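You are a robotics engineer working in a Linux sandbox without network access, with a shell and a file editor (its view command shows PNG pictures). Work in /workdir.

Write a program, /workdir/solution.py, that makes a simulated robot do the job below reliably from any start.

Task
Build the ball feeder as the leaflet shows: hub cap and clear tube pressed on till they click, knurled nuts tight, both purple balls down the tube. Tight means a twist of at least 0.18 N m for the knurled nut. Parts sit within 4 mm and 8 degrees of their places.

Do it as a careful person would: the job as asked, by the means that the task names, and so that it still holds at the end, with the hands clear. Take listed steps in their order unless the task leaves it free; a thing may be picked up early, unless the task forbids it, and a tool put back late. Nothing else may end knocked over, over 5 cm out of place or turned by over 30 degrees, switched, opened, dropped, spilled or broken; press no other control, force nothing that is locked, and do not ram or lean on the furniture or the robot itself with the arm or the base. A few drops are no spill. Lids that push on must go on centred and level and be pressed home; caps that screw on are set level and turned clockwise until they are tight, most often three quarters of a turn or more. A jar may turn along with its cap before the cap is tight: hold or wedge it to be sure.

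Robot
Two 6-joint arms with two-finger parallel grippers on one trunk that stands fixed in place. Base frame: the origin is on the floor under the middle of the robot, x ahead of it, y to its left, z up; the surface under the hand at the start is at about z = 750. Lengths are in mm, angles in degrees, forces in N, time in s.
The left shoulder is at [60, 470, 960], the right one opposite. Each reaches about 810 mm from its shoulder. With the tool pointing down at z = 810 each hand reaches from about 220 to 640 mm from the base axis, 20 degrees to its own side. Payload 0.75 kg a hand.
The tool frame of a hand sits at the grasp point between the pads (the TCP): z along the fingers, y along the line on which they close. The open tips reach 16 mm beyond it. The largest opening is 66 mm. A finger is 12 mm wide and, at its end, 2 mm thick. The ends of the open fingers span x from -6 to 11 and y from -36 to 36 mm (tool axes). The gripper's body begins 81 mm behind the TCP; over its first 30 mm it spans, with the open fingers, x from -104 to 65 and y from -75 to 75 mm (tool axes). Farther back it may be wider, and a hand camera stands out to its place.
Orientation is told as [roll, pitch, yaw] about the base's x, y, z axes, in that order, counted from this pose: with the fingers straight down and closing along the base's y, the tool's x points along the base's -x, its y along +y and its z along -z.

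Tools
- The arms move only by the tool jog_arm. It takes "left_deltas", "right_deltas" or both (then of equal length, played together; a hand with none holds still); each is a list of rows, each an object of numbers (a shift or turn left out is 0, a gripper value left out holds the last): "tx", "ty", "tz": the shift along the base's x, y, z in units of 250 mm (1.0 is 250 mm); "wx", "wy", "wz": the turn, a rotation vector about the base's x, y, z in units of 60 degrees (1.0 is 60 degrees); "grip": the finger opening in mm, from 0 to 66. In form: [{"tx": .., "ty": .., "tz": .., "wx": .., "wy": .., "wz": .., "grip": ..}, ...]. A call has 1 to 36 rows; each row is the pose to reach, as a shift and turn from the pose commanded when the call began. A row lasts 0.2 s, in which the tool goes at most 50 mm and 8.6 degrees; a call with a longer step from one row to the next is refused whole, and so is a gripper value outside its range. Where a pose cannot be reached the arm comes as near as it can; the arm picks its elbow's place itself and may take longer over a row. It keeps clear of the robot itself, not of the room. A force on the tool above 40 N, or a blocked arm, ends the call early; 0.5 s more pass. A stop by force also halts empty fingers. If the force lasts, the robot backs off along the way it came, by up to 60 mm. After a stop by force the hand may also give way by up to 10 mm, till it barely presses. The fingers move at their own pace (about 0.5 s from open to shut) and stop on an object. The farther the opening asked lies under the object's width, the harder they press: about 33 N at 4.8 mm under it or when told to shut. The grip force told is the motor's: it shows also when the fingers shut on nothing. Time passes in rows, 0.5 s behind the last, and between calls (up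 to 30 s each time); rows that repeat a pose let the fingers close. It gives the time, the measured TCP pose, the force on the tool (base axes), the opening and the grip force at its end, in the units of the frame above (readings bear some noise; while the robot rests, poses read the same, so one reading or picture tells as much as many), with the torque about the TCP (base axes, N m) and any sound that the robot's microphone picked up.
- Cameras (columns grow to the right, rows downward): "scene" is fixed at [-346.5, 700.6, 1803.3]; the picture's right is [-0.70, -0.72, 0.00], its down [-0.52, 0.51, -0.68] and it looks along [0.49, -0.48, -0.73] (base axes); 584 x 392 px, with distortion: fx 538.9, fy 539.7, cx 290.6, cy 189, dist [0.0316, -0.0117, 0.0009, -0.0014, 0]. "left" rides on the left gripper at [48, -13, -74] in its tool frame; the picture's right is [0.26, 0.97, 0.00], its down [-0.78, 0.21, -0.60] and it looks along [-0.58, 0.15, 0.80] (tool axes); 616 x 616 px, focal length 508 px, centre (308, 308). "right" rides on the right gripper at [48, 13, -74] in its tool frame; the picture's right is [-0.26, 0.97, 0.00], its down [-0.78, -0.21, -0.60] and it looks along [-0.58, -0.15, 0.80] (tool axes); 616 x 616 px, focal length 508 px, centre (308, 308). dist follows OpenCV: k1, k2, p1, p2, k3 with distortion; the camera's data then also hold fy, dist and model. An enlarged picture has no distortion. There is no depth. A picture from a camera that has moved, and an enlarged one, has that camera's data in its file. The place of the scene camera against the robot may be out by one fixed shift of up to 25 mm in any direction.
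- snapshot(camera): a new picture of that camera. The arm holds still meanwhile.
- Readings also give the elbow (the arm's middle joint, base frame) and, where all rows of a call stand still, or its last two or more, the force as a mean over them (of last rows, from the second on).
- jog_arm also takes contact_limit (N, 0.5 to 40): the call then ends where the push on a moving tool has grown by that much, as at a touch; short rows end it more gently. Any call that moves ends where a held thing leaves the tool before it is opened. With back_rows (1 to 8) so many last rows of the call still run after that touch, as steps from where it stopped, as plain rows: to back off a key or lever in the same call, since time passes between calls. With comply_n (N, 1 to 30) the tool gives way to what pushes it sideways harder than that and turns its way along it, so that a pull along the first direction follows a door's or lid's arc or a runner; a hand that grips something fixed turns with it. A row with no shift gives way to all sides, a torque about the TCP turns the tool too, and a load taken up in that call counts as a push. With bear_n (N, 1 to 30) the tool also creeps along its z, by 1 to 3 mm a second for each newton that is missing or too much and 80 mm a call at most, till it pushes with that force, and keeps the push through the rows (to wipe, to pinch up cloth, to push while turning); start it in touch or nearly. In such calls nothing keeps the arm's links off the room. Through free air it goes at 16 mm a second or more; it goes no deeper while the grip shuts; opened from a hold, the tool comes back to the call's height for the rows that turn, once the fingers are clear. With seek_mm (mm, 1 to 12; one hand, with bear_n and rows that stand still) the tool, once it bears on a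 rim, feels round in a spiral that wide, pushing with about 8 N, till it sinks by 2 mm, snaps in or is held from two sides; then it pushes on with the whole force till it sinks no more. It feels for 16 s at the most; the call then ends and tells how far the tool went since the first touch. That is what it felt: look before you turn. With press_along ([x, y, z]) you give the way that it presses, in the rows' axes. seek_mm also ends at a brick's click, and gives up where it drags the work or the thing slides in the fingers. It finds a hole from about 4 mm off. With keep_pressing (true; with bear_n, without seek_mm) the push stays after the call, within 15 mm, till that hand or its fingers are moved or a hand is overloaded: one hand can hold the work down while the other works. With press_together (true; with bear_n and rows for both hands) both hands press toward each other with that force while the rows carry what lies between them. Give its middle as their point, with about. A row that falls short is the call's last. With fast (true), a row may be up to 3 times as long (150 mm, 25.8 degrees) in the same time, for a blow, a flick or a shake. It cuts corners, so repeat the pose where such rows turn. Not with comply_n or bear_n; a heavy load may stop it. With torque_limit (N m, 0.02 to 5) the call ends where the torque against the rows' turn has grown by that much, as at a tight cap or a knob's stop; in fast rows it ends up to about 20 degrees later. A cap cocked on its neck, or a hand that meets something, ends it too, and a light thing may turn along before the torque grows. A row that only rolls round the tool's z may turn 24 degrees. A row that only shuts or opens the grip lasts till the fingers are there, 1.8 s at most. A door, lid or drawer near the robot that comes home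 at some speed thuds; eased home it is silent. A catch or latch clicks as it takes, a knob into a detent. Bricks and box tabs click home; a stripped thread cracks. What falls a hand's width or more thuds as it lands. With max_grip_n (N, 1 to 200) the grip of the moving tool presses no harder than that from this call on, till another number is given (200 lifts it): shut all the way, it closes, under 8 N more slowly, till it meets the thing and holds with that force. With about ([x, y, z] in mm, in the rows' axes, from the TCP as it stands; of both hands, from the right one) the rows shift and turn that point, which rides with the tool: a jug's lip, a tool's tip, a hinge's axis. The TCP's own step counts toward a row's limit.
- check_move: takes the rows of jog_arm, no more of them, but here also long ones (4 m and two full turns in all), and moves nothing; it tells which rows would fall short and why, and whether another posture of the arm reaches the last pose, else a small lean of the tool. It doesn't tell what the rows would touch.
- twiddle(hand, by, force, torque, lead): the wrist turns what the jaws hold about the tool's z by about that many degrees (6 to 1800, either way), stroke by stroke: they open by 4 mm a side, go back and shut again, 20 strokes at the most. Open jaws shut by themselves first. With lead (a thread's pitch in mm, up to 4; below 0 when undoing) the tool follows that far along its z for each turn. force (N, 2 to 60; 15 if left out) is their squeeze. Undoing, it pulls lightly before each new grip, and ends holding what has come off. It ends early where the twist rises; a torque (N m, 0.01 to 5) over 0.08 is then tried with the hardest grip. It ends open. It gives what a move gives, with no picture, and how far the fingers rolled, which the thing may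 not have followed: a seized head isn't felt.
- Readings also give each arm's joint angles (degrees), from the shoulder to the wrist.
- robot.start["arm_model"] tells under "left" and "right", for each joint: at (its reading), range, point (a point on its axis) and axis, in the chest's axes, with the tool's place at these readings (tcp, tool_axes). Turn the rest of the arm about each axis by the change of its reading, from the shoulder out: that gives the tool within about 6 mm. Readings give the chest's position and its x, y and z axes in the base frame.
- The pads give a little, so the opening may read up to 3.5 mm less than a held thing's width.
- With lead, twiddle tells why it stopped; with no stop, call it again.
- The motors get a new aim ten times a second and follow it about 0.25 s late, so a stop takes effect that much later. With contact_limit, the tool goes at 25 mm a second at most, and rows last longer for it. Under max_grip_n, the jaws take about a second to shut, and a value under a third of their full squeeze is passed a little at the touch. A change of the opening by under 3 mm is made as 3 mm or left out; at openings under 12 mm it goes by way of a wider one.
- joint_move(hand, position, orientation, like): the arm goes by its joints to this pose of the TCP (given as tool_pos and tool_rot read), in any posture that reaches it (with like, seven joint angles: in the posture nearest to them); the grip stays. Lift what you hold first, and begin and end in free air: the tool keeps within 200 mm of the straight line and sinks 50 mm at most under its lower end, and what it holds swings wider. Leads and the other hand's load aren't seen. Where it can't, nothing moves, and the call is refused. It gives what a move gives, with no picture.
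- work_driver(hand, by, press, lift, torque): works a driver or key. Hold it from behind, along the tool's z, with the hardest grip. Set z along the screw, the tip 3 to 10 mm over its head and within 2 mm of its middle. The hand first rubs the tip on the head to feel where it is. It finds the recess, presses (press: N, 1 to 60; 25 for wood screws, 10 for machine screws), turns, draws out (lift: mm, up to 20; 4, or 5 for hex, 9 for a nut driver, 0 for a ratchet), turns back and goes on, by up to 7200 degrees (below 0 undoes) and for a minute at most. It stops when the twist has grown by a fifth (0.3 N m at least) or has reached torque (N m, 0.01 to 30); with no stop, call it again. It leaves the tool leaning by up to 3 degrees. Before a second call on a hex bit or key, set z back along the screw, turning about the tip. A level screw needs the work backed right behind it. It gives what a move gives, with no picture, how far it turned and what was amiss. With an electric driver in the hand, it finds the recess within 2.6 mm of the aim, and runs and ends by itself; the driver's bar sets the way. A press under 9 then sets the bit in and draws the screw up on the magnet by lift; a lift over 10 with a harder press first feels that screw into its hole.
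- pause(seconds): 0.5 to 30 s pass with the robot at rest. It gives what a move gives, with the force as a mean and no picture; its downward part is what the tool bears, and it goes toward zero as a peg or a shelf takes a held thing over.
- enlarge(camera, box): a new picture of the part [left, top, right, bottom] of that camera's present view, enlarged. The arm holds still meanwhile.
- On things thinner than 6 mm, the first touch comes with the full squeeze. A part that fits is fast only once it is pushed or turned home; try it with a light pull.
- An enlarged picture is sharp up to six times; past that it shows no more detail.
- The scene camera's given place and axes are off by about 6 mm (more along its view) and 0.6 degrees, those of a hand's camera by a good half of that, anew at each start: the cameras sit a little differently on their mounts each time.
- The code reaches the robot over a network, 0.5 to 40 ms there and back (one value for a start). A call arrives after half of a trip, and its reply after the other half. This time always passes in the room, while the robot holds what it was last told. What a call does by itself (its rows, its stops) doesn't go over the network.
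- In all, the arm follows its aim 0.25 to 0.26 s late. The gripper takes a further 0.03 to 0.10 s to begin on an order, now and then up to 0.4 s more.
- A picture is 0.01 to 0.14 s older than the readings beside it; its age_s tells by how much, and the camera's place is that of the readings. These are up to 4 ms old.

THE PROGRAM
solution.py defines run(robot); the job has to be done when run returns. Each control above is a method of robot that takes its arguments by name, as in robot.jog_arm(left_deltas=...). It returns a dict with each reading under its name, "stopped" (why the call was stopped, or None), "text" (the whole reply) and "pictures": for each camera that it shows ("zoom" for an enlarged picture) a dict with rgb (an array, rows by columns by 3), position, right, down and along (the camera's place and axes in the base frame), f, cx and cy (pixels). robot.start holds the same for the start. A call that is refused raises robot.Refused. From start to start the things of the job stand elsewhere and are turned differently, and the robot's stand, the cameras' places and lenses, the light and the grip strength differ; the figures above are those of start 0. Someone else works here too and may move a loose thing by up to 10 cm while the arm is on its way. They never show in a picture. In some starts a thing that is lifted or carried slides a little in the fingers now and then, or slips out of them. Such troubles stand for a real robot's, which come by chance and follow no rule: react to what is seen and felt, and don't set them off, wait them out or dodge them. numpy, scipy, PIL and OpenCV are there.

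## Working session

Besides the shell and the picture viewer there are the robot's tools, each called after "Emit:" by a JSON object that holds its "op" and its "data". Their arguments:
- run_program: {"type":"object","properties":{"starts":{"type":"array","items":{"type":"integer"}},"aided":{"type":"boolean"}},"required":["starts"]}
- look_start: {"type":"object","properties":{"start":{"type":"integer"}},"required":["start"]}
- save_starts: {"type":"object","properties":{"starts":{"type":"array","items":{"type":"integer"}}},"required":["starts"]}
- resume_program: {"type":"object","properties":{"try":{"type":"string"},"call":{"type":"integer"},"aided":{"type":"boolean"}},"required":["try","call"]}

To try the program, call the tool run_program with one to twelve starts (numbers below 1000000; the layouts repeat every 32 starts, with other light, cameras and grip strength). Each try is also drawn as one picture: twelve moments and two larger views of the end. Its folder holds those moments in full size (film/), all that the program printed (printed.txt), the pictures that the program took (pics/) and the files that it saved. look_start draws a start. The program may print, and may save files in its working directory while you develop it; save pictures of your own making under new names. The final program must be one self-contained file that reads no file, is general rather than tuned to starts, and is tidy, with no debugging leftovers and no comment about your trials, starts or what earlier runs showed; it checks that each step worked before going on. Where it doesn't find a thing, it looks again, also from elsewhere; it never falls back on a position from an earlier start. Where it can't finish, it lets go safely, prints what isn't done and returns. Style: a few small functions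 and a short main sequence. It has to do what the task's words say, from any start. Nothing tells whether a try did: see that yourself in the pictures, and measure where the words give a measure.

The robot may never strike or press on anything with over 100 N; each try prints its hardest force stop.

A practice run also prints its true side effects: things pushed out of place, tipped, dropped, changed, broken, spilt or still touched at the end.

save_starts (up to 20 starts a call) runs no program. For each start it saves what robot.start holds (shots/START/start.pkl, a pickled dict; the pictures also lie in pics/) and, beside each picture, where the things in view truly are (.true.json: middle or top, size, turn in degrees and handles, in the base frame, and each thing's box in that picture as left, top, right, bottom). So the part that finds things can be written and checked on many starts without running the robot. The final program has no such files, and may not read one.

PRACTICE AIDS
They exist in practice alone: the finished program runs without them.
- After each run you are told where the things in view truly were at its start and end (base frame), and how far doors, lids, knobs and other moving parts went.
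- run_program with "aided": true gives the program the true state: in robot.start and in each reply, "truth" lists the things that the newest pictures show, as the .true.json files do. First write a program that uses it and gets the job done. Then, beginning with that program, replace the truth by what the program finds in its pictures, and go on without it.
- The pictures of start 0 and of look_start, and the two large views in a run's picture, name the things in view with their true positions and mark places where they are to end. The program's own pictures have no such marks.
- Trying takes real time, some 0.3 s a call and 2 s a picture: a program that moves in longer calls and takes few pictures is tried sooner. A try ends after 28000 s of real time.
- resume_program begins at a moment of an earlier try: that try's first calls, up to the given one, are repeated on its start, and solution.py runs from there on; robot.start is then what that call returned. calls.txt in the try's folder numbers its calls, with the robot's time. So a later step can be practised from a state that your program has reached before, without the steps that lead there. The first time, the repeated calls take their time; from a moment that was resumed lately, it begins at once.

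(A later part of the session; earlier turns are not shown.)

```bash
cd /workdir && cat src/a_geometry.py src/b_models.py
```

```text
"""Builds the ball feeder as its leaflet shows.

Lengths are in mm, angles in degrees. Poses are 4x4 matrices in the bench frame: its origin is
on the mat under the middle of the feeder's base, and its axes run along the mat's grid.
The hand cameras calibrate each arm on that grid and find the parts by colour and outline.
"""
from copy import copy
from itertools import product

import cv2
import numpy as np
from numpy.linalg import inv, norm
from scipy import ndimage
from scipy.optimize import least_squares
from scipy.spatial import ConvexHull
from scipy.spatial.transform import Rotation

cv2.setNumThreads(1)


class Trouble(Exception):
    """A step did not work out."""


class Resisted(Trouble):
    """A turn met its torque limit."""


# ---------------------------------------------------------------- poses and solids

def pose(shift=(0, 0, 0), turn=(0, 0, 0)):
    T = np.eye(4)
    T[:3, :3] = Rotation.from_rotvec(turn, degrees=True).as_matrix()
    T[:3, 3] = shift
    return T


def spin(angle):
    return pose(turn=(0, 0, angle))


def above(T, height):
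    return pose((0, 0, height)) @ T


def moved(T, step):
    """T shifted by step[:3] and turned about its own origin by step[3:]."""
    U = pose(T[:3, 3] + step[:3], step[3:])
    U[:3, :3] = U[:3, :3] @ T[:3, :3]
    return U


def offset(A, B):
    """The step that moves B onto A."""
    turn = Rotation.from_matrix(A[..., :3, :3] @ np.swapaxes(B[..., :3, :3], -1, -2))
    return np.concatenate([A[..., :3, 3] - B[..., :3, 3], turn.as_rotvec(degrees=True)], -1)


def carry(T, points):
    return np.asarray(points) @ T[:3, :3].T + T[:3, 3]


def unit(v):
    return v / norm(v, axis=-1, keepdims=True)


def dot(a, b):
    return (a * b).sum(-1)


def lean(T):
    """The angle between the z axis of T and the vertical."""
    return np.degrees(np.arccos(np.clip(T[..., 2, 2], -1, 1)))


class Solid:
    """A convex solid. Each row of edges is a point, its tangent and the two faces' normals."""

    def __init__(self, corners, pitch=1.5):
        corners = np.array(corners, float)
        hull = ConvexHull(corners)
        faces, edges = hull.equations, []
        for i, (triangle, neighbours) in enumerate(zip(hull.simplices, hull.neighbors)):
            for k, j in enumerate(neighbours):
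                if j > i and faces[i, :3] @ faces[j, :3] < .9999:
                    a, b = corners[np.delete(triangle, k)]
                    n = int(norm(b - a) / pitch) + 1
                    frame = np.r_[unit(b - a), faces[i, :3], faces[j, :3]]
                    edges += [np.r_[a + (b - a) * (m + .5) / n, frame] for m in range(n)]
        self.corners, self.edges = corners[hull.vertices], np.array(edges)
        self.faces = np.unique(faces.round(5), axis=0)
        self.triangles = corners[hull.simplices]
        self.low, self.high = corners.min(0), corners.max(0)


def box(x0, x1, y0, y1, z0, z1, bevel=0, pitch=1.5):
    low, high = np.array([x0, y0, z0]), np.array([x1, y1, z1])
    return Solid([np.where(side, high, low) - (2 * side - 1) * bevel * (1 - axis)
                  for side in map(np.array, np.ndindex(2, 2, 2)) for axis in np.eye(3)], pitch)


def lathe(profile, x=0, y=0, sides=24):
    angles = np.arange(sides) * 2 * np.pi / sides
    return Solid([(x + r * np.cos(a), y + r * np.sin(a), z) for r, z in profile for a in angles])


def hole(radius, z, x=0, y=0):
    """The edge points of a round hole in an upward face."""
    a = np.linspace(0, 2 * np.pi, max(16, int(radius * 4)), endpoint=False)
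    c, s, o = np.cos(a), np.sin(a), 0 * a
    return np.c_[x + radius * c, y + radius * s, z + o, -s, c, o, o, o, o + 1, o, o, o + 1]


class Shape:
    """A few solids and holes in the frame of one thing."""

    def __init__(self, solids, holes=()):
        self.solids = solids
        self.edges = np.vstack([s.edges for s in solids] + list(holes))
        self.is_hole = np.arange(len(self.edges)) >= sum(len(s.edges) for s in solids)
        self.corners = np.vstack([s.corners for s in solids])
        self.low, self.high = self.corners.min(0), self.corners.max(0)
        self.middle, self.radius = (self.low + self.high) / 2, norm(self.high - self.low) / 2

    def hides(self, eye, points, swell=-.15):
        """Which of the points lie behind the shape as seen from the eye."""
        hidden = np.zeros(len(points), bool)
        for solid in self.solids:
            normals, levels = solid.faces[:, :3], solid.faces[:, 3] - swell
            a, b = normals @ eye + levels, points @ normals.T + levels
            near = np.flatnonzero(~(b[:, a > 0] > 0).any(1))
            b = b[near]
            t = a / np.where(a == b, 1e-9, a - b)
            enter = np.where(a > 0, t, 0).max(1)
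            leave = np.where((a <= 0) & (b > 0), t, 1).min(1)
            hidden[near[enter < leave]] = True
        return hidden

    def outline(self, eye):
        """The edges that the eye sees: points, tangents, the silhouette's normals, and hole flags."""
        points, tangents, first, second = np.split(self.edges, 4, axis=1)
        sight = eye - points
        a, b = dot(sight, first) > 0, dot(sight, second) > 0
        crease = a & b & ((dot(first, second) < .5) | self.is_hole)
        keep = np.flatnonzero((a != b) | crease)
        keep = keep[~self.hides(eye, points[keep])]
        out = unit(np.cross(sight[keep], tangents[keep]))
        out *= (np.sign(dot(out, (first + second)[keep])) * (a != b)[keep])[:, None]
        return points[keep], tangents[keep], out, self.is_hole[keep]

    def distance(self, points, reach=30.):
        """How near the nearest point comes to the shape; reach if none comes that near."""
        points = points[((points > self.low - reach) & (points < self.high + reach)).all(1)]
        for solid in self.solids:
            near = points[((points > solid.low - reach) & (points < solid.high + reach)).all(1)]
            if len(near):
                reach = min(reach, (near @ solid.faces[:, :3].T + solid.faces[:, 3]).max(1).min())
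        return reach

    def facets(self, count):
        """Random points of the surface, counted from the middle, and their normals."""
        triangles, random = np.vstack([s.triangles for s in self.solids]), np.random.default_rng(0)
        normals = np.cross(triangles[:, 1] - triangles[:, 0], triangles[:, 2] - triangles[:, 0])
        areas = np.cumsum(norm(normals, axis=1))
        drawn = np.searchsorted(areas, (np.arange(count) + .5) / count * areas[-1])
        points = (random.dirichlet((1, 1, 1), count)[..., None] * triangles[drawn]).sum(1)
        return np.array([points - self.middle, unit(normals[drawn])])

    def skin(self, pitch):
        """Points spread over the whole surface."""
        points = []
        for a, b, c in np.vstack([s.triangles for s in self.solids]):
            n = int(max(norm(b - a), norm(c - a), norm(c - b)) / pitch * 1.5) + 1
            i, j = np.tril_indices(n + 1)
            points.append(a + np.outer(i - j, b - a) / n + np.outer(j, c - a) / n)
        points = np.vstack([self.corners] + points)
        return points[np.unique(np.floor(points / pitch), axis=0, return_index=True)[1]]


# ---------------------------------------------------------------- the kit and the gripper

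POSTS = [(32, 62), (32, -62)]
MAT = np.array([(-175, -340), (75, 340)])
TABLE_LEVEL = -7
GRID = 20

SLAB = Shape([box(-62, 62, -80, 80, 0, 18, .5)])
BASE = Shape(
    [*SLAB.solids, box(-14, 14, 30.6, 41.7, 18, 43.5, .3), box(-14, 14, -19, -10.6, 18, 43.5, .3),
     box(-14, -10.7, -10.6, 30.6, 18, 25.5), box(10.7, 14, -10.6, 30.6, 18, 25.5),
     box(-58.5, 14.6, -54, -51.4, 18, 21), box(-58.5, 14.6, -22.8, -20.2, 18, 21),
     box(-58.5, -55.9, -54, -20.2, 18, 21), box(12, 14.6, -54, -20.2, 18, 21)]
    + [lathe([(8, 18), (8, 51)], *post) for post in POSTS]
    + [lathe([(3, 51), (3, 97.8), (1.8, 99)], *post, 16) for post in POSTS])
SERVO = Shape([box(-20, 20, -10, 10, 0, 36, 1), box(-27, 27, -9, 9, 26, 28.5, .2),
               lathe([(9, 36), (9, 39)], 10), box(5.5, 14.5, -4.5, 4.5, 39, 55, .4),
               lathe([(2.5, 55), (2.5, 74.8), (1.3, 76)], 10, 0, 16),
               box(-17, -11, -4, 4, 36, 37.4)])
CHUTE = Shape([Solid([(x, y, z) for x in xs for y, z in ((-33, 0), (33, 0), (-33, a), (33, b))])
               for xs, a, b in (((-13.5, -10.7), 16, 28), ((10.7, 13.5), 16, 28),
                                ((-10.7, 10.7), 5, 18.7))])
SHELF = Shape([box(-72, 72, -20, 20, 0, 5, .3)], [hole(3.6, 5, x) for x in (-62, 62)])
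WHEEL = Shape([lathe([(46, 0), (46, 18)], sides=64), lathe([(9.5, 18), (9.5, 29.2), (8.7, 30)])],
              [hole(3, 30)] + [hole(10.5, 18, *c) for c in ((32, 0), (0, 32), (-32, 0), (0, -32))])
CAP = Shape([lathe([(9, 0), (9, 12), (7, 14)])])
BRIDGE = Shape([box(-72, 72, -17, 17, 20.5, 27.5, .3),
                lathe([(16.5, 27.5), (16.5, 34.3), (15.8, 35)], sides=32)]
               + [lathe([(8, 0), (8, 20.5)], x) for x in (-62, 62)],
               [hole(13.5, 35), hole(3.55, 27.5, -62), hole(3.55, 27.5, 62)])
NUT = Shape([lathe([(13, 5), (13, 13.2), (12.2, 14)], sides=32), lathe([(5.4, 0), (5.4, 5)])],
            [hole(3.3, 14)])
TUBE = Shape([lathe([(13, 0), (13, 52)], sides=32)])
BALL = Shape([lathe([(9.5 * np.sin(a), 9.5 - 9.5 * np.cos(a)) for a in np.linspace(.1, 3.04, 11)])])
# What is fixed to the work board (the ball tray, the shelf's two rests) and the leaflet behind it.
FITTINGS = Shape([box(-130, -94, 208, 297, 0, 8, pitch=99)]
                 + [box(10, 60, y - 4, y + 4, 0, 8, pitch=99) for y in (-255, -185)]
                 + [Solid([(x, y, z) for y in (-245, 185)
                           for x, z in ((82, -7), (278, 262), (330, -7))], 99)])

FINGERS_DOWN = np.diag([-1., 1, -1, 1])
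PAD = np.array([3.3, 0, 12])
FINGER_TIP = [(-1.65, 0, 16.1), (8.33, 0, 16.1), (-1.65, 1.9, 16.1), (8.33, 1.9, 16.1),
              (-17.2, 4.25, -28), (19, 4.25, -28), (-20, 21.3, -28), (17.1, 21.3, -28)]
FINGER_ROOT = FINGER_TIP[4:] + [(x, y, z) for x in (-28, 28) for y in (6, 28) for z in (-46, -74)]


def finger(side, corners):
    return Solid(np.array(corners) * (1, side, 1), 1.)


FINGERS = {side: Shape([finger(side, FINGER_TIP), finger(side, FINGER_ROOT)]) for side in (-1, 1)}
FINGER_SKIN = {side: shape.skin(3) for side, shape in FINGERS.items()}
PALM = Shape([box(*size, pitch=99) for size in (
    (-22, 30, -75, 75, -101, -74), (30, 66, -25, 25, -96, -71), (-112, -20, -25, 25, -140, -96),
    (-40, 40, -40, 40, -240, -101))])
PALM_SKIN = PALM.skin(9)
HAND_POINTS = np.vstack([PALM.corners] + [(FINGERS[1].skin(18) + (0, 33, 0)) * (1, k, 1) for k in (-1, 1)])


def hand_skin(gap):
    """Points on the gripper's fingers, in the tool frame."""
    return np.vstack([FINGER_SKIN[side] + (0, side * gap / 2, 0) for side in (-1, 1)])



def spins(step):
    return np.array([spin(angle) for angle in range(0, 360, step)])


class Kind:
    """One sort of part: its looks, the turns that leave it alike, its ways to lie and to be gripped.

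    A grip is a point for the pads, the yaws of the closing line in the part's frame, and a width.
    """

    def __init__(self, name, shape, colour, symmetry, grips, rolls=(0,), marks=(), stands=()):
        self.name, self.shape, self.colour, self.symmetry = name, shape, colour, symmetry
        self.skin, self.round, self.marks = shape.skin(4), len(symmetry) > 4, marks
        self.postures = [pose(turn=(roll, 0, 0)) for roll in rolls]
        self.chances = [1] + [.93] * (len(rolls) - 1)
        self.stands = [np.eye(4)] + [pose(turn=(roll, 0, 0)) for roll in stands]
        grips = [(pose(point) @ hand_pose(yaw, tilt) @ pose(-PAD), width, cost)
                 for point, yaws, width, cost in grips for yaw in yaws for tilt in range(-180, 180, 5)]
        self.grips, self.widths, self.grip_costs = map(np.array, zip(*grips))


def hand_pose(yaw, tilt=0):
    """Fingers down, the camera looking toward yaw; a tilt points the fingers that way too."""
    return spin(yaw) @ pose(turn=(0, -tilt, 0)) @ FINGERS_DOWN


ROUND = spins(10)
END_FOR_END = pose((0, 0, 52), (180, 0, 0))
KINDS = {kind.name: kind for kind in [
    Kind("wheel", WHEEL, "yellow", spins(90), [((0, 0, 26), range(0, 90, 10), 19, 0)]),
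    Kind("servo", SERVO, "black", spins(360),
         [((x, 0, 29), (0, 180), 20, 0) for x in (0, 8)] + [((10, 0, 48), (0, 90, 180, 270), 9, 1)],
         (0, 90, -90), [("white", (-14, 0, 37.4)), ("brass", (10, 0, 50))]),
    Kind("chute", CHUTE, "red", spins(360), [((0, y, 13), (90, 270), 27, -y / 20) for y in (0, -12)]),
    Kind("shelf", SHELF, "white", spins(180),
         [((x, 0, z), (0,), 40, abs(x) / 40 + z - 2.5)
          for x in (-50, -20, 0, 20, 50) for z in (2.5, 5.5, 7.3)]),
    Kind("bridge", BRIDGE, "blue", spins(180),
         [((x, 0, 25.5), (0,), 34, abs(x) / 40) for x in (-45, -25, 0, 25, 45)]),
    Kind("cap", CAP, "red", ROUND, [((0, 0, 9), (0,), 18, 0), ((2, 0, 9), (0,), 18, 2)],
         (0, 40, 90, 180), stands=(90,)),
    Kind("nut", NUT, "brass", ROUND, [((0, 0, 10), (0,), 26, 0), ((0, 0, 13), (0,), 26, 3)], stands=(90,)),
    Kind("ball", BALL, "purple", ROUND, [((0, 0, 9.5), (0,), 19, 0)]),
    Kind("tube", TUBE, "haze", np.r_[ROUND, END_FOR_END @ ROUND],
         [((0, 0, z), (0,), 26, 0) for z in (30, 40)], (90, 0), stands=(90,))]}
```

```bash
cd /workdir && cat src/c_view.py src/cc_find.py
```

```text
# ---------------------------------------------------------------- pictures

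MAT_COLOUR = np.array([-.45, 0, -.15])
# Bounds on log(red / green), log(blue / green) and log(brightness / the mat's brightness).
COLOURS = {
    "wood": [(.04, .33, -.6, -.14, -.2, 9)],
    "red": [(.6, 9, -.5, .3, -9, 9)],
    "white": [(-.15, .12, -.14, .15, .4, 9)],
    "yellow": [(-.05, .3, -9, -.7, -.7, 9)],
    "blue": [(-9, -.2, .25, 9, -9, 9)],
    "brass": [(-.35, .36, -9, -.6, -9, 9)],
    "purple": [(.12, 9, .35, 9, -9, 9)],
    "lilac": [(.02, 9, .15, 9, -9, 9)],
    "grey": [(-.25, .4, -.55, .3, -9, .25)],
    "haze": [(-.27, .3, -.5, .15, -.4, 9)],
    "black": [(-.25, .25, -.13, .3, -9, -.1), (-9, .1, .2, 9, -9, 9), (-.3, .36, -9, -.45, -9, 9),
              (-.33, .25, -.3, .3, -9, -.7)],
}


def blur(image, sigma):
    return cv2.GaussianBlur(image.astype(np.float32), (0, 0), sigma)


def sample(image, uv, border=cv2.BORDER_REPLICATE):
    flat = uv.astype(np.float32).reshape(-1, uv.shape[-2], 2)
    values = cv2.remap(image, flat, None, cv2.INTER_LINEAR, borderMode=border)
    return values.reshape(uv.shape[:-1] + image.shape[2:])


class View:
    """One picture of a hand camera, the camera's pose T, and the shapes that ride in front of it."""

    def __init__(self, picture, mat_tone=None):
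        self.rgb, self.f = np.asarray(picture["rgb"]), picture["f"]
        self.centre = np.array([picture["cx"], picture["cy"]]) - .5
        self.size = np.array(self.rgb.shape[1::-1])
        self.given = pose(picture["position"])
        axes = np.array([picture["right"], picture["down"], picture["along"]]).T
        self.given[:3, :3] = Rotation.from_matrix(axes).as_matrix()
        self.T, self.fingers = np.eye(4), []
        r, g, b = cv2.split(blur(self.rgb, 2) + 3)
        self.mat = (g > 1.2 * r) & (g > 1.02 * b) & (b > .85 * r) & (g > 18)
        self.tones = blur(np.sqrt(self.rgb + 8.), .7)
        self.mat_tone, self.masks = mat_tone, {}
        if mat_tone is None or self.mat.mean() > .1:
            greens = self.rgb[self.mat] if self.mat.any() else self.rgb[0]
            self.mat_tone = np.log(np.median(greens, axis=0) + 4)

    @property
    def eye(self):
        return self.T[:3, 3]

    def project(self, points):
        c = (points - self.eye) @ self.T[:3, :3]
        return c[..., :2] / np.maximum(c[..., 2:], 1) * self.f + self.centre

    def rays(self, uv):
        return np.c_[(uv - self.centre) / self.f, np.ones(len(uv))]

    def ground(self, uv, level=0):
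        d = self.rays(uv) @ self.T[:3, :3].T
        return self.eye + d * (level - self.eye[2]) / np.minimum(d[:, 2:], -.01)

    def shows(self, points, others=(), margin=-.15):
        """Which points are in the picture and not behind a finger or one of the other shapes."""
        uv = self.project(points)
        seen = ((uv > 4) & (uv < self.size - 5)).all(1)
        for shape, T in [(s, self.T @ T) for s, T in self.fingers] + list(others):
            back = inv(T)
            swell = max(margin, .8) if shape in FINGERS.values() else margin
            seen[seen] = ~shape.hides(carry(back, self.eye), carry(back, points[seen]), swell)
        return seen

    def unhidden(self, *others):
        """For every third pixel, whether it looks past the fingers and the other shapes."""
        uv = np.stack(np.meshgrid(*[np.arange(1., n, 3) for n in self.size]), -1)
        return self.shows(carry(self.T, 999 * self.rays(uv.reshape(-1, 2))), others).reshape(uv.shape[:2])

    def mask(self, colour):
        """How well each pixel has the colour, from 0 to 255."""
        if colour not in self.masks:
            shift = (MAT_COLOUR - self.mat_tone).astype(np.float32)
            r, g, b = cv2.split(np.log(blur(self.rgb, 1) + 4) + shift)
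            features = r - g, b - g, np.maximum(np.maximum(r, g), b)
            depth = np.max([np.min([np.minimum(x - low, high - x) for x, low, high in
                                    zip(features, bounds[::2], bounds[1::2])], 0)
                            for bounds in COLOURS[colour]], 0)
            self.masks[colour] = (np.clip(.5 + depth / .1, 0, 1) * 255).astype(np.uint8)
        return self.masks[colour]

    def contrast(self, shape, T, colour, shifts, others=(), band=2.):
        """For each shift of the shape, the sum round its silhouette of colour inside less outside."""
        points, uv, normals, silhouette, _ = self.outline(shape, T, others)
        stride = len(points) // 250 + 1
        points, uv, normals = (x[silhouette][::stride] for x in (points, uv, normals))
        mm = normals * self.f / norm(points - self.eye, axis=1)[:, None]
        back = inv(T) @ self.T
        outer = ~shape.hides(back[:3, 3], carry(back, 999 * self.rays(uv + mm)))
        if not outer.any():
            return np.zeros(len(shifts)), 0
        uv = self.project(points[outer] + shifts[:, None])
        inside, outside = (sample(self.mask(colour), uv + k * band * mm[outer]) / 255 for k in (-1, 1))
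        return (inside - outside).sum(1) * stride, outer.sum() * stride

    def outline(self, shape, T, others=()):
        """Visible edge points, their pixels and normals, and which are silhouette, or that or a hole."""
        points, tangents, out, holes = shape.outline(carry(inv(T), self.eye))
        points, tangents, out = carry(T, points), tangents @ T[:3, :3].T, out @ T[:3, :3].T
        seen = self.shows(points, others)
        points, tangents, out = points[seen], tangents[seen], out[seen]
        uv = self.project(points)
        normals = unit(self.project(points + .1 * tangents) - uv + 1e-9)[:, ::-1] * (-1, 1)
        normals[dot(self.project(points + out) - uv, normals) < 0] *= -1
        return points, uv, normals, out.any(1), out.any(1) | holes[seen]

    def find_edges(self, uv, normals, width):
        """How far along each normal the best edge lies within the width, and how strong it is."""
        steps = np.arange(-width - 1, width + 1.1, .5)
        across = uv[:, None] + steps[:, None] * normals[:, None]
        along = normals[:, None, ::-1] * (1.5, -1.5)
        profile = sum(sample(self.tones, across + k * along) for k in (-1, 0, 1)) / 3
        slope, steps = norm(profile[:, 2:] - profile[:, :-2], axis=2), steps[2:-2]
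        left, mid, right = slope[:, :-2], slope[:, 1:-1], slope[:, 2:]
        peaks = mid * (mid >= right) * (mid > left)
        best = np.arange(len(uv)), np.argmax(peaks * np.exp(-(steps / width) ** 2), 1)
        bend = np.minimum(left[best] - 2 * mid[best] + right[best], -1e-6)
        return steps[best[1]] + np.clip(.25 * (left[best] - right[best]) / bend, -.5, .5), peaks[best]

    def grid_lines(self):
        """Points on the mat's lines, their normals, and the number of the piece of line each is on."""
        zoom = min(self.f / 500, 2) ** .7
        s = 1.1 * zoom
        x = np.arange(-int(4 * s), int(4 * s) + 1, dtype=np.float32)
        g0 = np.exp(-x * x / 2 / s ** 2)
        g0 /= g0.sum()
        g1, g2 = x * g0 / s ** 2, (x * x / s ** 2 - 1) * g0 / s ** 2
        g2 -= g0 * g2.sum()
        light = np.log(self.rgb.mean(2, dtype=np.float32) + 12)
        gx, gy, xx, yy, xy = (cv2.sepFilter2D(light, -1, a, b) for a, b in
                              ((g1, g0), (g0, g1), (g2, g0), (g0, g2), (g1, g1)))
        ridge = np.maximum(np.hypot((xx - yy) / 2, xy) - (xx + yy) / 2, 1e-6)
        a, b = blur((yy - xx) * ridge, 2.5 * zoom), blur(-2 * xy * ridge, 2.5 * zoom)
        angle = np.arctan2(b, a) / 2
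        shift = (gx * np.cos(angle) + gy * np.sin(angle)) / ridge
        on = (cv2.erode(self.mat.astype(np.uint8), np.ones((5, 5))) > 0) & (ridge * s * s > .02)
        on &= (np.abs(shift) < .6) & (np.hypot(a, b) > .6 * blur(ridge ** 2, 2.5 * zoom))
        on[:3] = on[-3:] = on[:, :3] = on[:, -3:] = False
        pieces = cv2.connectedComponents(on.astype(np.uint8))[1][on]
        normals = np.c_[np.cos(angle[on]), np.sin(angle[on])]
        uv = np.argwhere(on)[:, ::-1] + normals * shift[on][:, None]
        long = np.bincount(pieces)[pieces] >= 6
        return uv[long], normals[long], pieces[long]


def line_axes(view, T, uv, normals):
    """For each line point, the axis that stays constant along it, and whether it runs with the grid."""
    planes = unit(np.cross(view.rays(uv), np.c_[normals[:, ::-1] * (-1, 1), 0 * uv[:, 0]]))
    slant = np.abs(planes @ T[:3, :3].T)[:, :2]
    return slant.argmax(1), slant.min(1) < .07


def rough_camera(view, lines):
    """The camera's pose from the grid alone, up to whole grid steps, starting some degrees off."""
    uv, normals, pieces = lines
    rays, T = view.rays(uv), view.T.copy()
    numbers, counts = np.unique(pieces, return_counts=True)
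    planes = np.array([np.linalg.svd(rays[pieces == n], full_matrices=False)[2][2] for n in numbers])
    for scale in (.15, .1, .07, .05, .03, .02, .01, .01, .005):
        turned = planes @ T[:3, :3].T
        axes = np.eye(3)[np.abs(turned[:, :2]).argmin(1)]
        error, J = dot(turned, axes), np.cross(turned, axes)
        JW = J.T * np.minimum(counts, 40) ** 2 / (1 + (error / scale) ** 2) ** 2
        T = moved(T, np.r_[0, 0, 0, -np.degrees(np.linalg.solve(JW @ J + np.eye(3), JW @ error))])
    axis, straight = line_axes(view, T, uv, normals)
    d = rays @ T[:3, :3].T
    slope = -d[np.arange(len(d)), axis] / d[:, 2]
    weight = straight * (d[:, 2] / norm(d, axis=1)) ** 2
    heights = T[2, 3] + np.arange(-60, 60, .5)
    waves = np.array([np.exp(2j * np.pi / GRID * np.outer(heights, slope[axis == k])) @ weight[axis == k]
                      for k in (0, 1)])
    best = np.abs(waves).sum(0).argmax()
    phase = -np.angle(waves[:, best]) * GRID / 2 / np.pi
    T[:3, 3] = np.r_[phase + np.round((T[:2, 3] - phase) / GRID) * GRID, heights[best]]
    return T


def fix_camera(view, lines, guess, doubt):
    """The camera's pose on the grid near the guess, with its information matrix; None if unclear."""
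    uv, normals, _ = lines
    axis, straight = line_axes(view, guess, uv, normals)
    rays, axis, T = view.rays(uv[straight]), axis[straight], guess
    if len(rays) < 150:
        return None
    each, prior = np.arange(len(rays)), np.diag(np.repeat(doubt, 3) ** -2.)
    for scale in (4, 3, 2, 1.5, 1, .7, .5, .4):
        d = rays @ T[:3, :3].T
        reach = T[2, 3] / np.maximum(-d[:, 2], .05)
        error = (T[axis, 3] + reach * d[each, axis] + GRID / 2) % GRID - GRID / 2
        slope = np.eye(3)[axis]
        slope[:, 2] = d[each, axis] / np.maximum(-d[:, 2], .05)
        pixel = reach * norm(slope, axis=1) / view.f
        miss = error / np.maximum(1, 1.5 * pixel)
        J = np.c_[slope, np.radians(np.cross(d * reach[:, None], slope))]
        JW = J.T * np.minimum(pixel, .3 / pixel) / (1 + (miss / scale) ** 2) ** 2
        T = moved(T, -np.linalg.solve(JW @ J + prior, JW @ error + prior @ offset(T, guess)))
    return (T, JW @ J) if np.mean(np.abs(miss) < .7) > .65 else None


def fit(views, shape, guess, doubt, widths=(3, 2, 1.5, 1, .7), others=(), pivot=None, riders=()):
    """Fits the shape's edges to the views. Gives the pose, and the share of its outline that was met.

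    The doubts say how far it may have shifted and turned about the pivot; the widths (mm) how far
    edges are sought. Riders are further shapes, posed in its frame.
    """
    first = frame = pose(carry(guess, shape.middle) if pivot is None else pivot)
    T, prior, met = guess, np.diag(np.array(doubt, float) ** -2), np.zeros(1)
    for width in widths:
        H, b, met = prior.copy(), -prior @ offset(frame, first), [np.zeros(1)]
        group = [(shape, T)] + [(rider, T @ U) for rider, U in riders]
        for view, k in product(views, range(len(group))):
            points, uv, normals, _, bold = view.outline(*group[k], [*others, *group[:k], *group[k + 1:]])
            if len(points) < 5:
                continue
            depth = (points - view.eye) @ view.T[:3, 2]
            pixel = np.median(depth) / view.f
            span = np.clip(round(width / pixel), 2, 24)
            error, strength = view.find_edges(uv, normals, span)
            slope = np.c_[normals, -dot(normals, uv - view.centre) / view.f] @ view.T[:3, :3].T
            slope *= view.f / depth[:, None]
            J = np.c_[slope, np.radians(np.cross(points - frame[:3, 3], slope))]
            weight = np.clip(strength / .35, 0, 1) ** 2 / (1 + (3 * error / span) ** 2) ** 2
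            JW = J.T * weight * np.where(bold, 1, .5) / (1 + (.25 / pixel) ** 2)
            H, b = H + JW @ J, b + JW @ error
            met.append(((np.abs(error) < max(1, .35 / pixel)) & (strength > .15))[bold])
        frame = moved(frame, np.linalg.solve(H, b))
        T = frame @ inv(first) @ guess
    return T, np.concatenate(met).mean()



# ---------------------------------------------------------------- finding the parts

WORK_AREA = np.array([(-188, -440), (105, 500)])
FOUND, SUSPECT, CLEAR = .45, .22, .65  # scores of a fit


def floor_under(points):
    """The height of the mat or the table under each point."""
    on_mat = ((points[..., :2] > MAT[0]) & (points[..., :2] < MAT[1])).all(-1)
    return np.where(on_mat, 0, TABLE_LEVEL)


def resting(shape, turn, spot):
    """The pose of the shape, turned so, with its middle over the spot and lying on the bench."""
    T = pose(np.r_[spot[:2], 0]) @ turn @ pose(-shape.middle)
    return above(T, floor_under(np.asarray(spot)) - carry(T, shape.corners)[:, 2].min())


def patch(reach, step, heights=(0,)):
    """Shifts that cover a square."""
    steps = np.arange(-reach, reach + .01, step)
    return np.array([(x, y, z) for x in steps for y in steps for z in heights])


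def best_views(views, shape, T, others, count):
    """The views that show most of the shape, and show it largest."""
    points = carry(T, shape.corners[::len(shape.corners) // 24 + 1])
    worth = [view.shows(points, others).mean() ** 3 / norm(points[0] - view.eye) for view in views]
    return [views[i] for i in np.argsort(worth)[::-1][:count] if worth[i] >= .05 * max(worth)]


def climb(views, kind, T, others, steps=(3, 2.5, 2, 1.5)):
    """Shifts and turns the pose so that its silhouette parts the kind's colour from the rest."""
    turning = not kind.round or 10 < lean(T) < 170
    for step in steps:
        middle, options = carry(T, kind.shape.middle), []
        shifts = patch(2 * step, step * 2 / 3, np.arange(-2, 3) * step * .8)
        for angle in np.array([0, -1, 1] if turning else [0]) * 60 * step / kind.shape.radius:
            U = pose(middle) @ spin(angle) @ pose(-middle) @ T
            worth = agreement(views, kind, U, others, shifts, step) - .003 * np.abs(shifts[:, 2])
            options.append((worth.max(), pose(shifts[worth.argmax()]) @ U))
        T = max(options, key=lambda option: option[0])[1]
    return T


def agreement(views, kind, T, others, shifts=np.zeros((1, 3)), band=2.):
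    """Up to 1 for each shift: how well the silhouette has the colour inside and none outside."""
    sums = [view.contrast(kind.shape, T, kind.colour, shifts, others, band) for view in views]
    return sum(total for total, _ in sums) / (sum(count for _, count in sums) + kind.shape.radius)


def polish(views, kind, T, others, doubt, widths=(3, 2, 1.5, 1, .7), pivot=None):
    """Fits the edges; the score is high when colours and edges all agree with the pose."""
    T, met = fit(views, kind.shape, T, doubt, widths, others, pivot)
    return np.sqrt(met * max(agreement(views, kind, T, others)[0], 0)), T


def refine(views, kind, T, others, doubt):
    """Polishes a pose that is nearly right, or else some millimetres off."""
    results = [polish(views, kind, T, others, doubt)]
    if results[0][0] < CLEAR:
        results.append(polish(views, kind, climb(views, kind, T, others), others, doubt))
    return max(results, key=lambda result: result[0])


def colour_votes(view, colour):
    mask = cv2.morphologyEx(view.mask(colour), cv2.MORPH_OPEN, np.ones((3, 3)))
    return (mask[1::3, 1::3] / np.float32(127.5) - 1) * view.unhidden()


class Search:
    """Looks for one kind of part in some views, among other things that are known."""
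    HEIGHTS = (0,)

    def __init__(self, views, kind, others):
        self.views, self.kind, self.others = views, kind, others
        self.votes = {view: self.vote(view) for view in views}
        inward = kind.shape.middle - kind.skin
        self.points = (kind.skin + unit(inward + 1e-6))[::len(kind.skin) // 120 + 1]

    def vote(self, view):
        """For every third pixel 1 if it has the colour, -1 if not, 0 if it shows something known."""
        votes = colour_votes(view, self.kind.colour)
        uv = np.argwhere(votes > 0)[:, ::-1] * 3. + 1
        level = 0 if self.kind.colour in ("haze", "black", "brass") else 12
        ground = view.ground(uv, level)
        votes[votes > 0] *= view.shows(ground, self.others, 2) & (ground[:, 0] > WORK_AREA[0, 0] - level)
        return votes

    def support(self, views, points):
        """From -1 to 1: how much the views agree that these groups of points have the colour."""
        votes = np.array([sample(self.votes[view], (view.project(points) - 1) / 3, cv2.BORDER_CONSTANT)
                          for view in views])
        return votes.sum((0, -1)) / (np.abs(votes).sum((0, -1)) + .3 * points.shape[-2])

    def spots(self):
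        """The middles of the patches on the bench that have the colour and a fitting size."""
        size = np.sort(self.kind.shape.high - self.kind.shape.low)
        x, y = np.meshgrid(*[np.arange(low, high, 4.) for low, high in WORK_AREA.T])
        points = np.stack([x, y, 0 * x], -1)
        points[..., 2] = floor_under(points) + .6 * size[0]
        agreed = blur(self.support(self.views, points.reshape(-1, 1, 3)).reshape(x.shape), 1) > .15
        count, labels = cv2.connectedComponents(agreed.astype(np.uint8))
        patches = sorted((points[labels == k] for k in range(1, count)), key=len, reverse=True)
        return [p.mean(0) for p in patches if .15 < 16 * len(p) / size[1] / size[2] < 3][:8]

    def lay(self, turn, spot):
        return resting(self.kind.shape, turn, spot)

    def guesses(self, views, posture, spot):
        """The likeliest few poses in this posture near the spot."""
        kind, upright = self.kind, abs(posture[2, 2]) > .99
        shifts = patch(9 + kind.shape.radius // 8 * 3, 3, self.HEIGHTS)
        poses = [self.lay(spin(yaw) @ posture, spot)
                 for yaw in range(0, 360 // len(kind.symmetry) if upright else 360, 10)]
        worth = np.array([self.support(views, carry(T, self.points) + shifts[:, None]) for T in poses])
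        best = worth.max(1)
        peaks = [i for i in np.argsort(-best) if best[i] >= max(best[i - 1], best[(i + 1) % len(best)])]
        return [climb(views, kind, pose(shifts[worth[i].argmax()]) @ poses[i], self.others)
                for i in (range(len(poses)) if len(poses) < 10 else peaks[:3]) if best[i] > best.max() - .25]

    def examine(self, spot):
        """The best score and pose of such a part near the spot."""
        kind, results = self.kind, [(0, None)]
        views = best_views(self.views, kind.shape, self.lay(np.eye(4), spot), self.others, 4)
        for posture, chance in zip(kind.postures, kind.chances):
            for T in self.guesses(views, posture, spot):
                flat, tilted = (polish(views, kind, T, self.others, (5, 5, 4, a, a, 8)) for a in (.3, 6))
                score, T = tilted if tilted[0] > flat[0] + .05 else flat
                results.append((score * chance * self.likelihood(views, T), T))
        return max(results, key=lambda result: result[0])

    def likelihood(self, views, T):
        """0 if the pose runs into something; near 1 if the kind's marks of other colours are in place."""
        body = carry(T, (self.kind.skin + self.kind.shape.middle) / 2)
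        if body[:, 0].mean() < WORK_AREA[0, 0] or any(
                other.distance(carry(inv(U), body), 1) < -2 for other, U in self.others):
            return 0
        seen = [sample(view.mask(colour), view.project(carry(T, [point])))[0] / 255
                for view in views for colour, point in self.kind.marks if view.shows(carry(T, [point]))[0]]
        return .7 + .45 * np.mean(seen) if seen else 1

    def finds(self):
        """Scores and poses of all that looks like such a part, the best first."""
        results = [self.examine(spot) for spot in self.spots()]
        return sorted((result for result in results if result[0] > 0), key=lambda result: -result[0])


class TumbleSearch(Search):
    """Looks near a point for a part that lies in any posture and at any height, as after a fall."""
    HEIGHTS = (-10, -5, 0, 5)
    FLIPS = [pose(turn=180 * axis) for axis in np.eye(4)[:, :3]]

    def __init__(self, views, kind, others, point):
        super().__init__(views, kind, others)
        self.point, self.facets = point, kind.shape.facets(400)

    def vote(self, view):
        """Leaves out only those known things that have much the same colour."""
        votes, in_sight = colour_votes(view, self.kind.colour), view.unhidden()
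        for thing in self.others:
            pixels = in_sight & ~view.unhidden(thing)
            if (votes[pixels] > 0).sum() > .4 * pixels.sum():
                votes[pixels] = np.minimum(votes[pixels], 0)
        return votes

    def spots(self):
        """The middles of the clouds in space that have the colour and lie open to the sky."""
        x, y, z = np.mgrid[-110:111:4, -110:111:4, -4:130:4]
        points = np.stack([x + self.point[0], y + self.point[1], z], -1)
        agreed = np.array([self.support(self.views, layer.reshape(-1, 1, 3)) > .6 for layer in points])
        agreed = agreed.reshape(x.shape) & (z > floor_under(points)) & (points[..., 0] < 90)
        for shape, T in self.others:
            local = carry(inv(T), points[agreed])
            agreed[agreed] = ~shape.hides(carry(inv(T), self.point + (0, 0, 9999)), local, 2)
        labels, count = ndimage.label(agreed)
        clouds = [points[labels == k] for k in range(1, count + 1)]
        volume = np.prod(self.kind.shape.high - self.kind.shape.low)
        clouds = [cloud for cloud in clouds if .03 < 64 * len(cloud) / volume < 12]
        return [cloud.mean(0) for cloud in sorted(clouds, key=len, reverse=True)[:4]]

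    def lay(self, turn, spot):
        return pose(spot) @ turn @ pose(-self.kind.shape.middle)

    def cover(self, turns, places):
        """For each pose, how much of the colour its silhouettes cover, less what they cover besides."""
        points, normals = self.facets[:, None] @ turns.inv().as_matrix()
        total = 0
        for view in self.views:
            uv = view.project(points + places[:, None])
            facing = np.abs(dot(normals, unit(places - view.eye)[:, None]))
            total += dot(sample(self.votes[view], (uv - 1) / 3, cv2.BORDER_CONSTANT), facing)
        return total

    def tumbled(self, spot):
        """The best of many random poses, each worked step by step into the colour, and its flips."""
        shape, random = self.kind.shape, np.random.default_rng(0)
        turns, places = Rotation.random(150, random), np.tile(spot, (150, 1))
        best = np.full(150, -np.inf)
        for step in np.geomspace(.4, .015, 200):
            turned = Rotation.from_rotvec(random.normal(0, step, places.shape)) * turns
            shifted = places + random.normal(0, step * shape.radius / 2, places.shape)
            worth = self.cover(turned, shifted)
            better = worth >= best
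            turns[better], places[better], best[better] = turned[better], shifted[better], worth[better]
            keep = np.argsort(-best)[:int(15 + 350 * step)]
            turns, places, best = turns[keep], places[keep], best[keep]
        centre = self.facets[0].mean(0)
        return [pose(places[k], turns[k].as_rotvec(degrees=True)) @ pose(centre) @ flip
                @ pose(-centre - shape.middle) for k in (0, 5, 12) for flip in self.FLIPS]

    def examine(self, spot):
        results = [super().examine(spot)]
        for T in self.tumbled(spot) if results[0][0] < CLEAR else ():
            for _ in range(2):
                score, T = polish(self.views, self.kind, T, self.others, (4, 4, 4, 12, 12, 12))
            results.append((score * (.95 - lean(T) / 2000) * self.likelihood(self.views, T), T))
        return max(results, key=lambda result: result[0])

    def likelihood(self, views, T):
        """Also 0 for a pose in mid-air."""
        points = carry(T, self.kind.skin)
        gaps = [shape.distance(carry(inv(U), points), 4) for shape, U in self.others]
        return super().likelihood(views, T) * (min((points[:, 2] - floor_under(points)).min(), *gaps) < 3)
```

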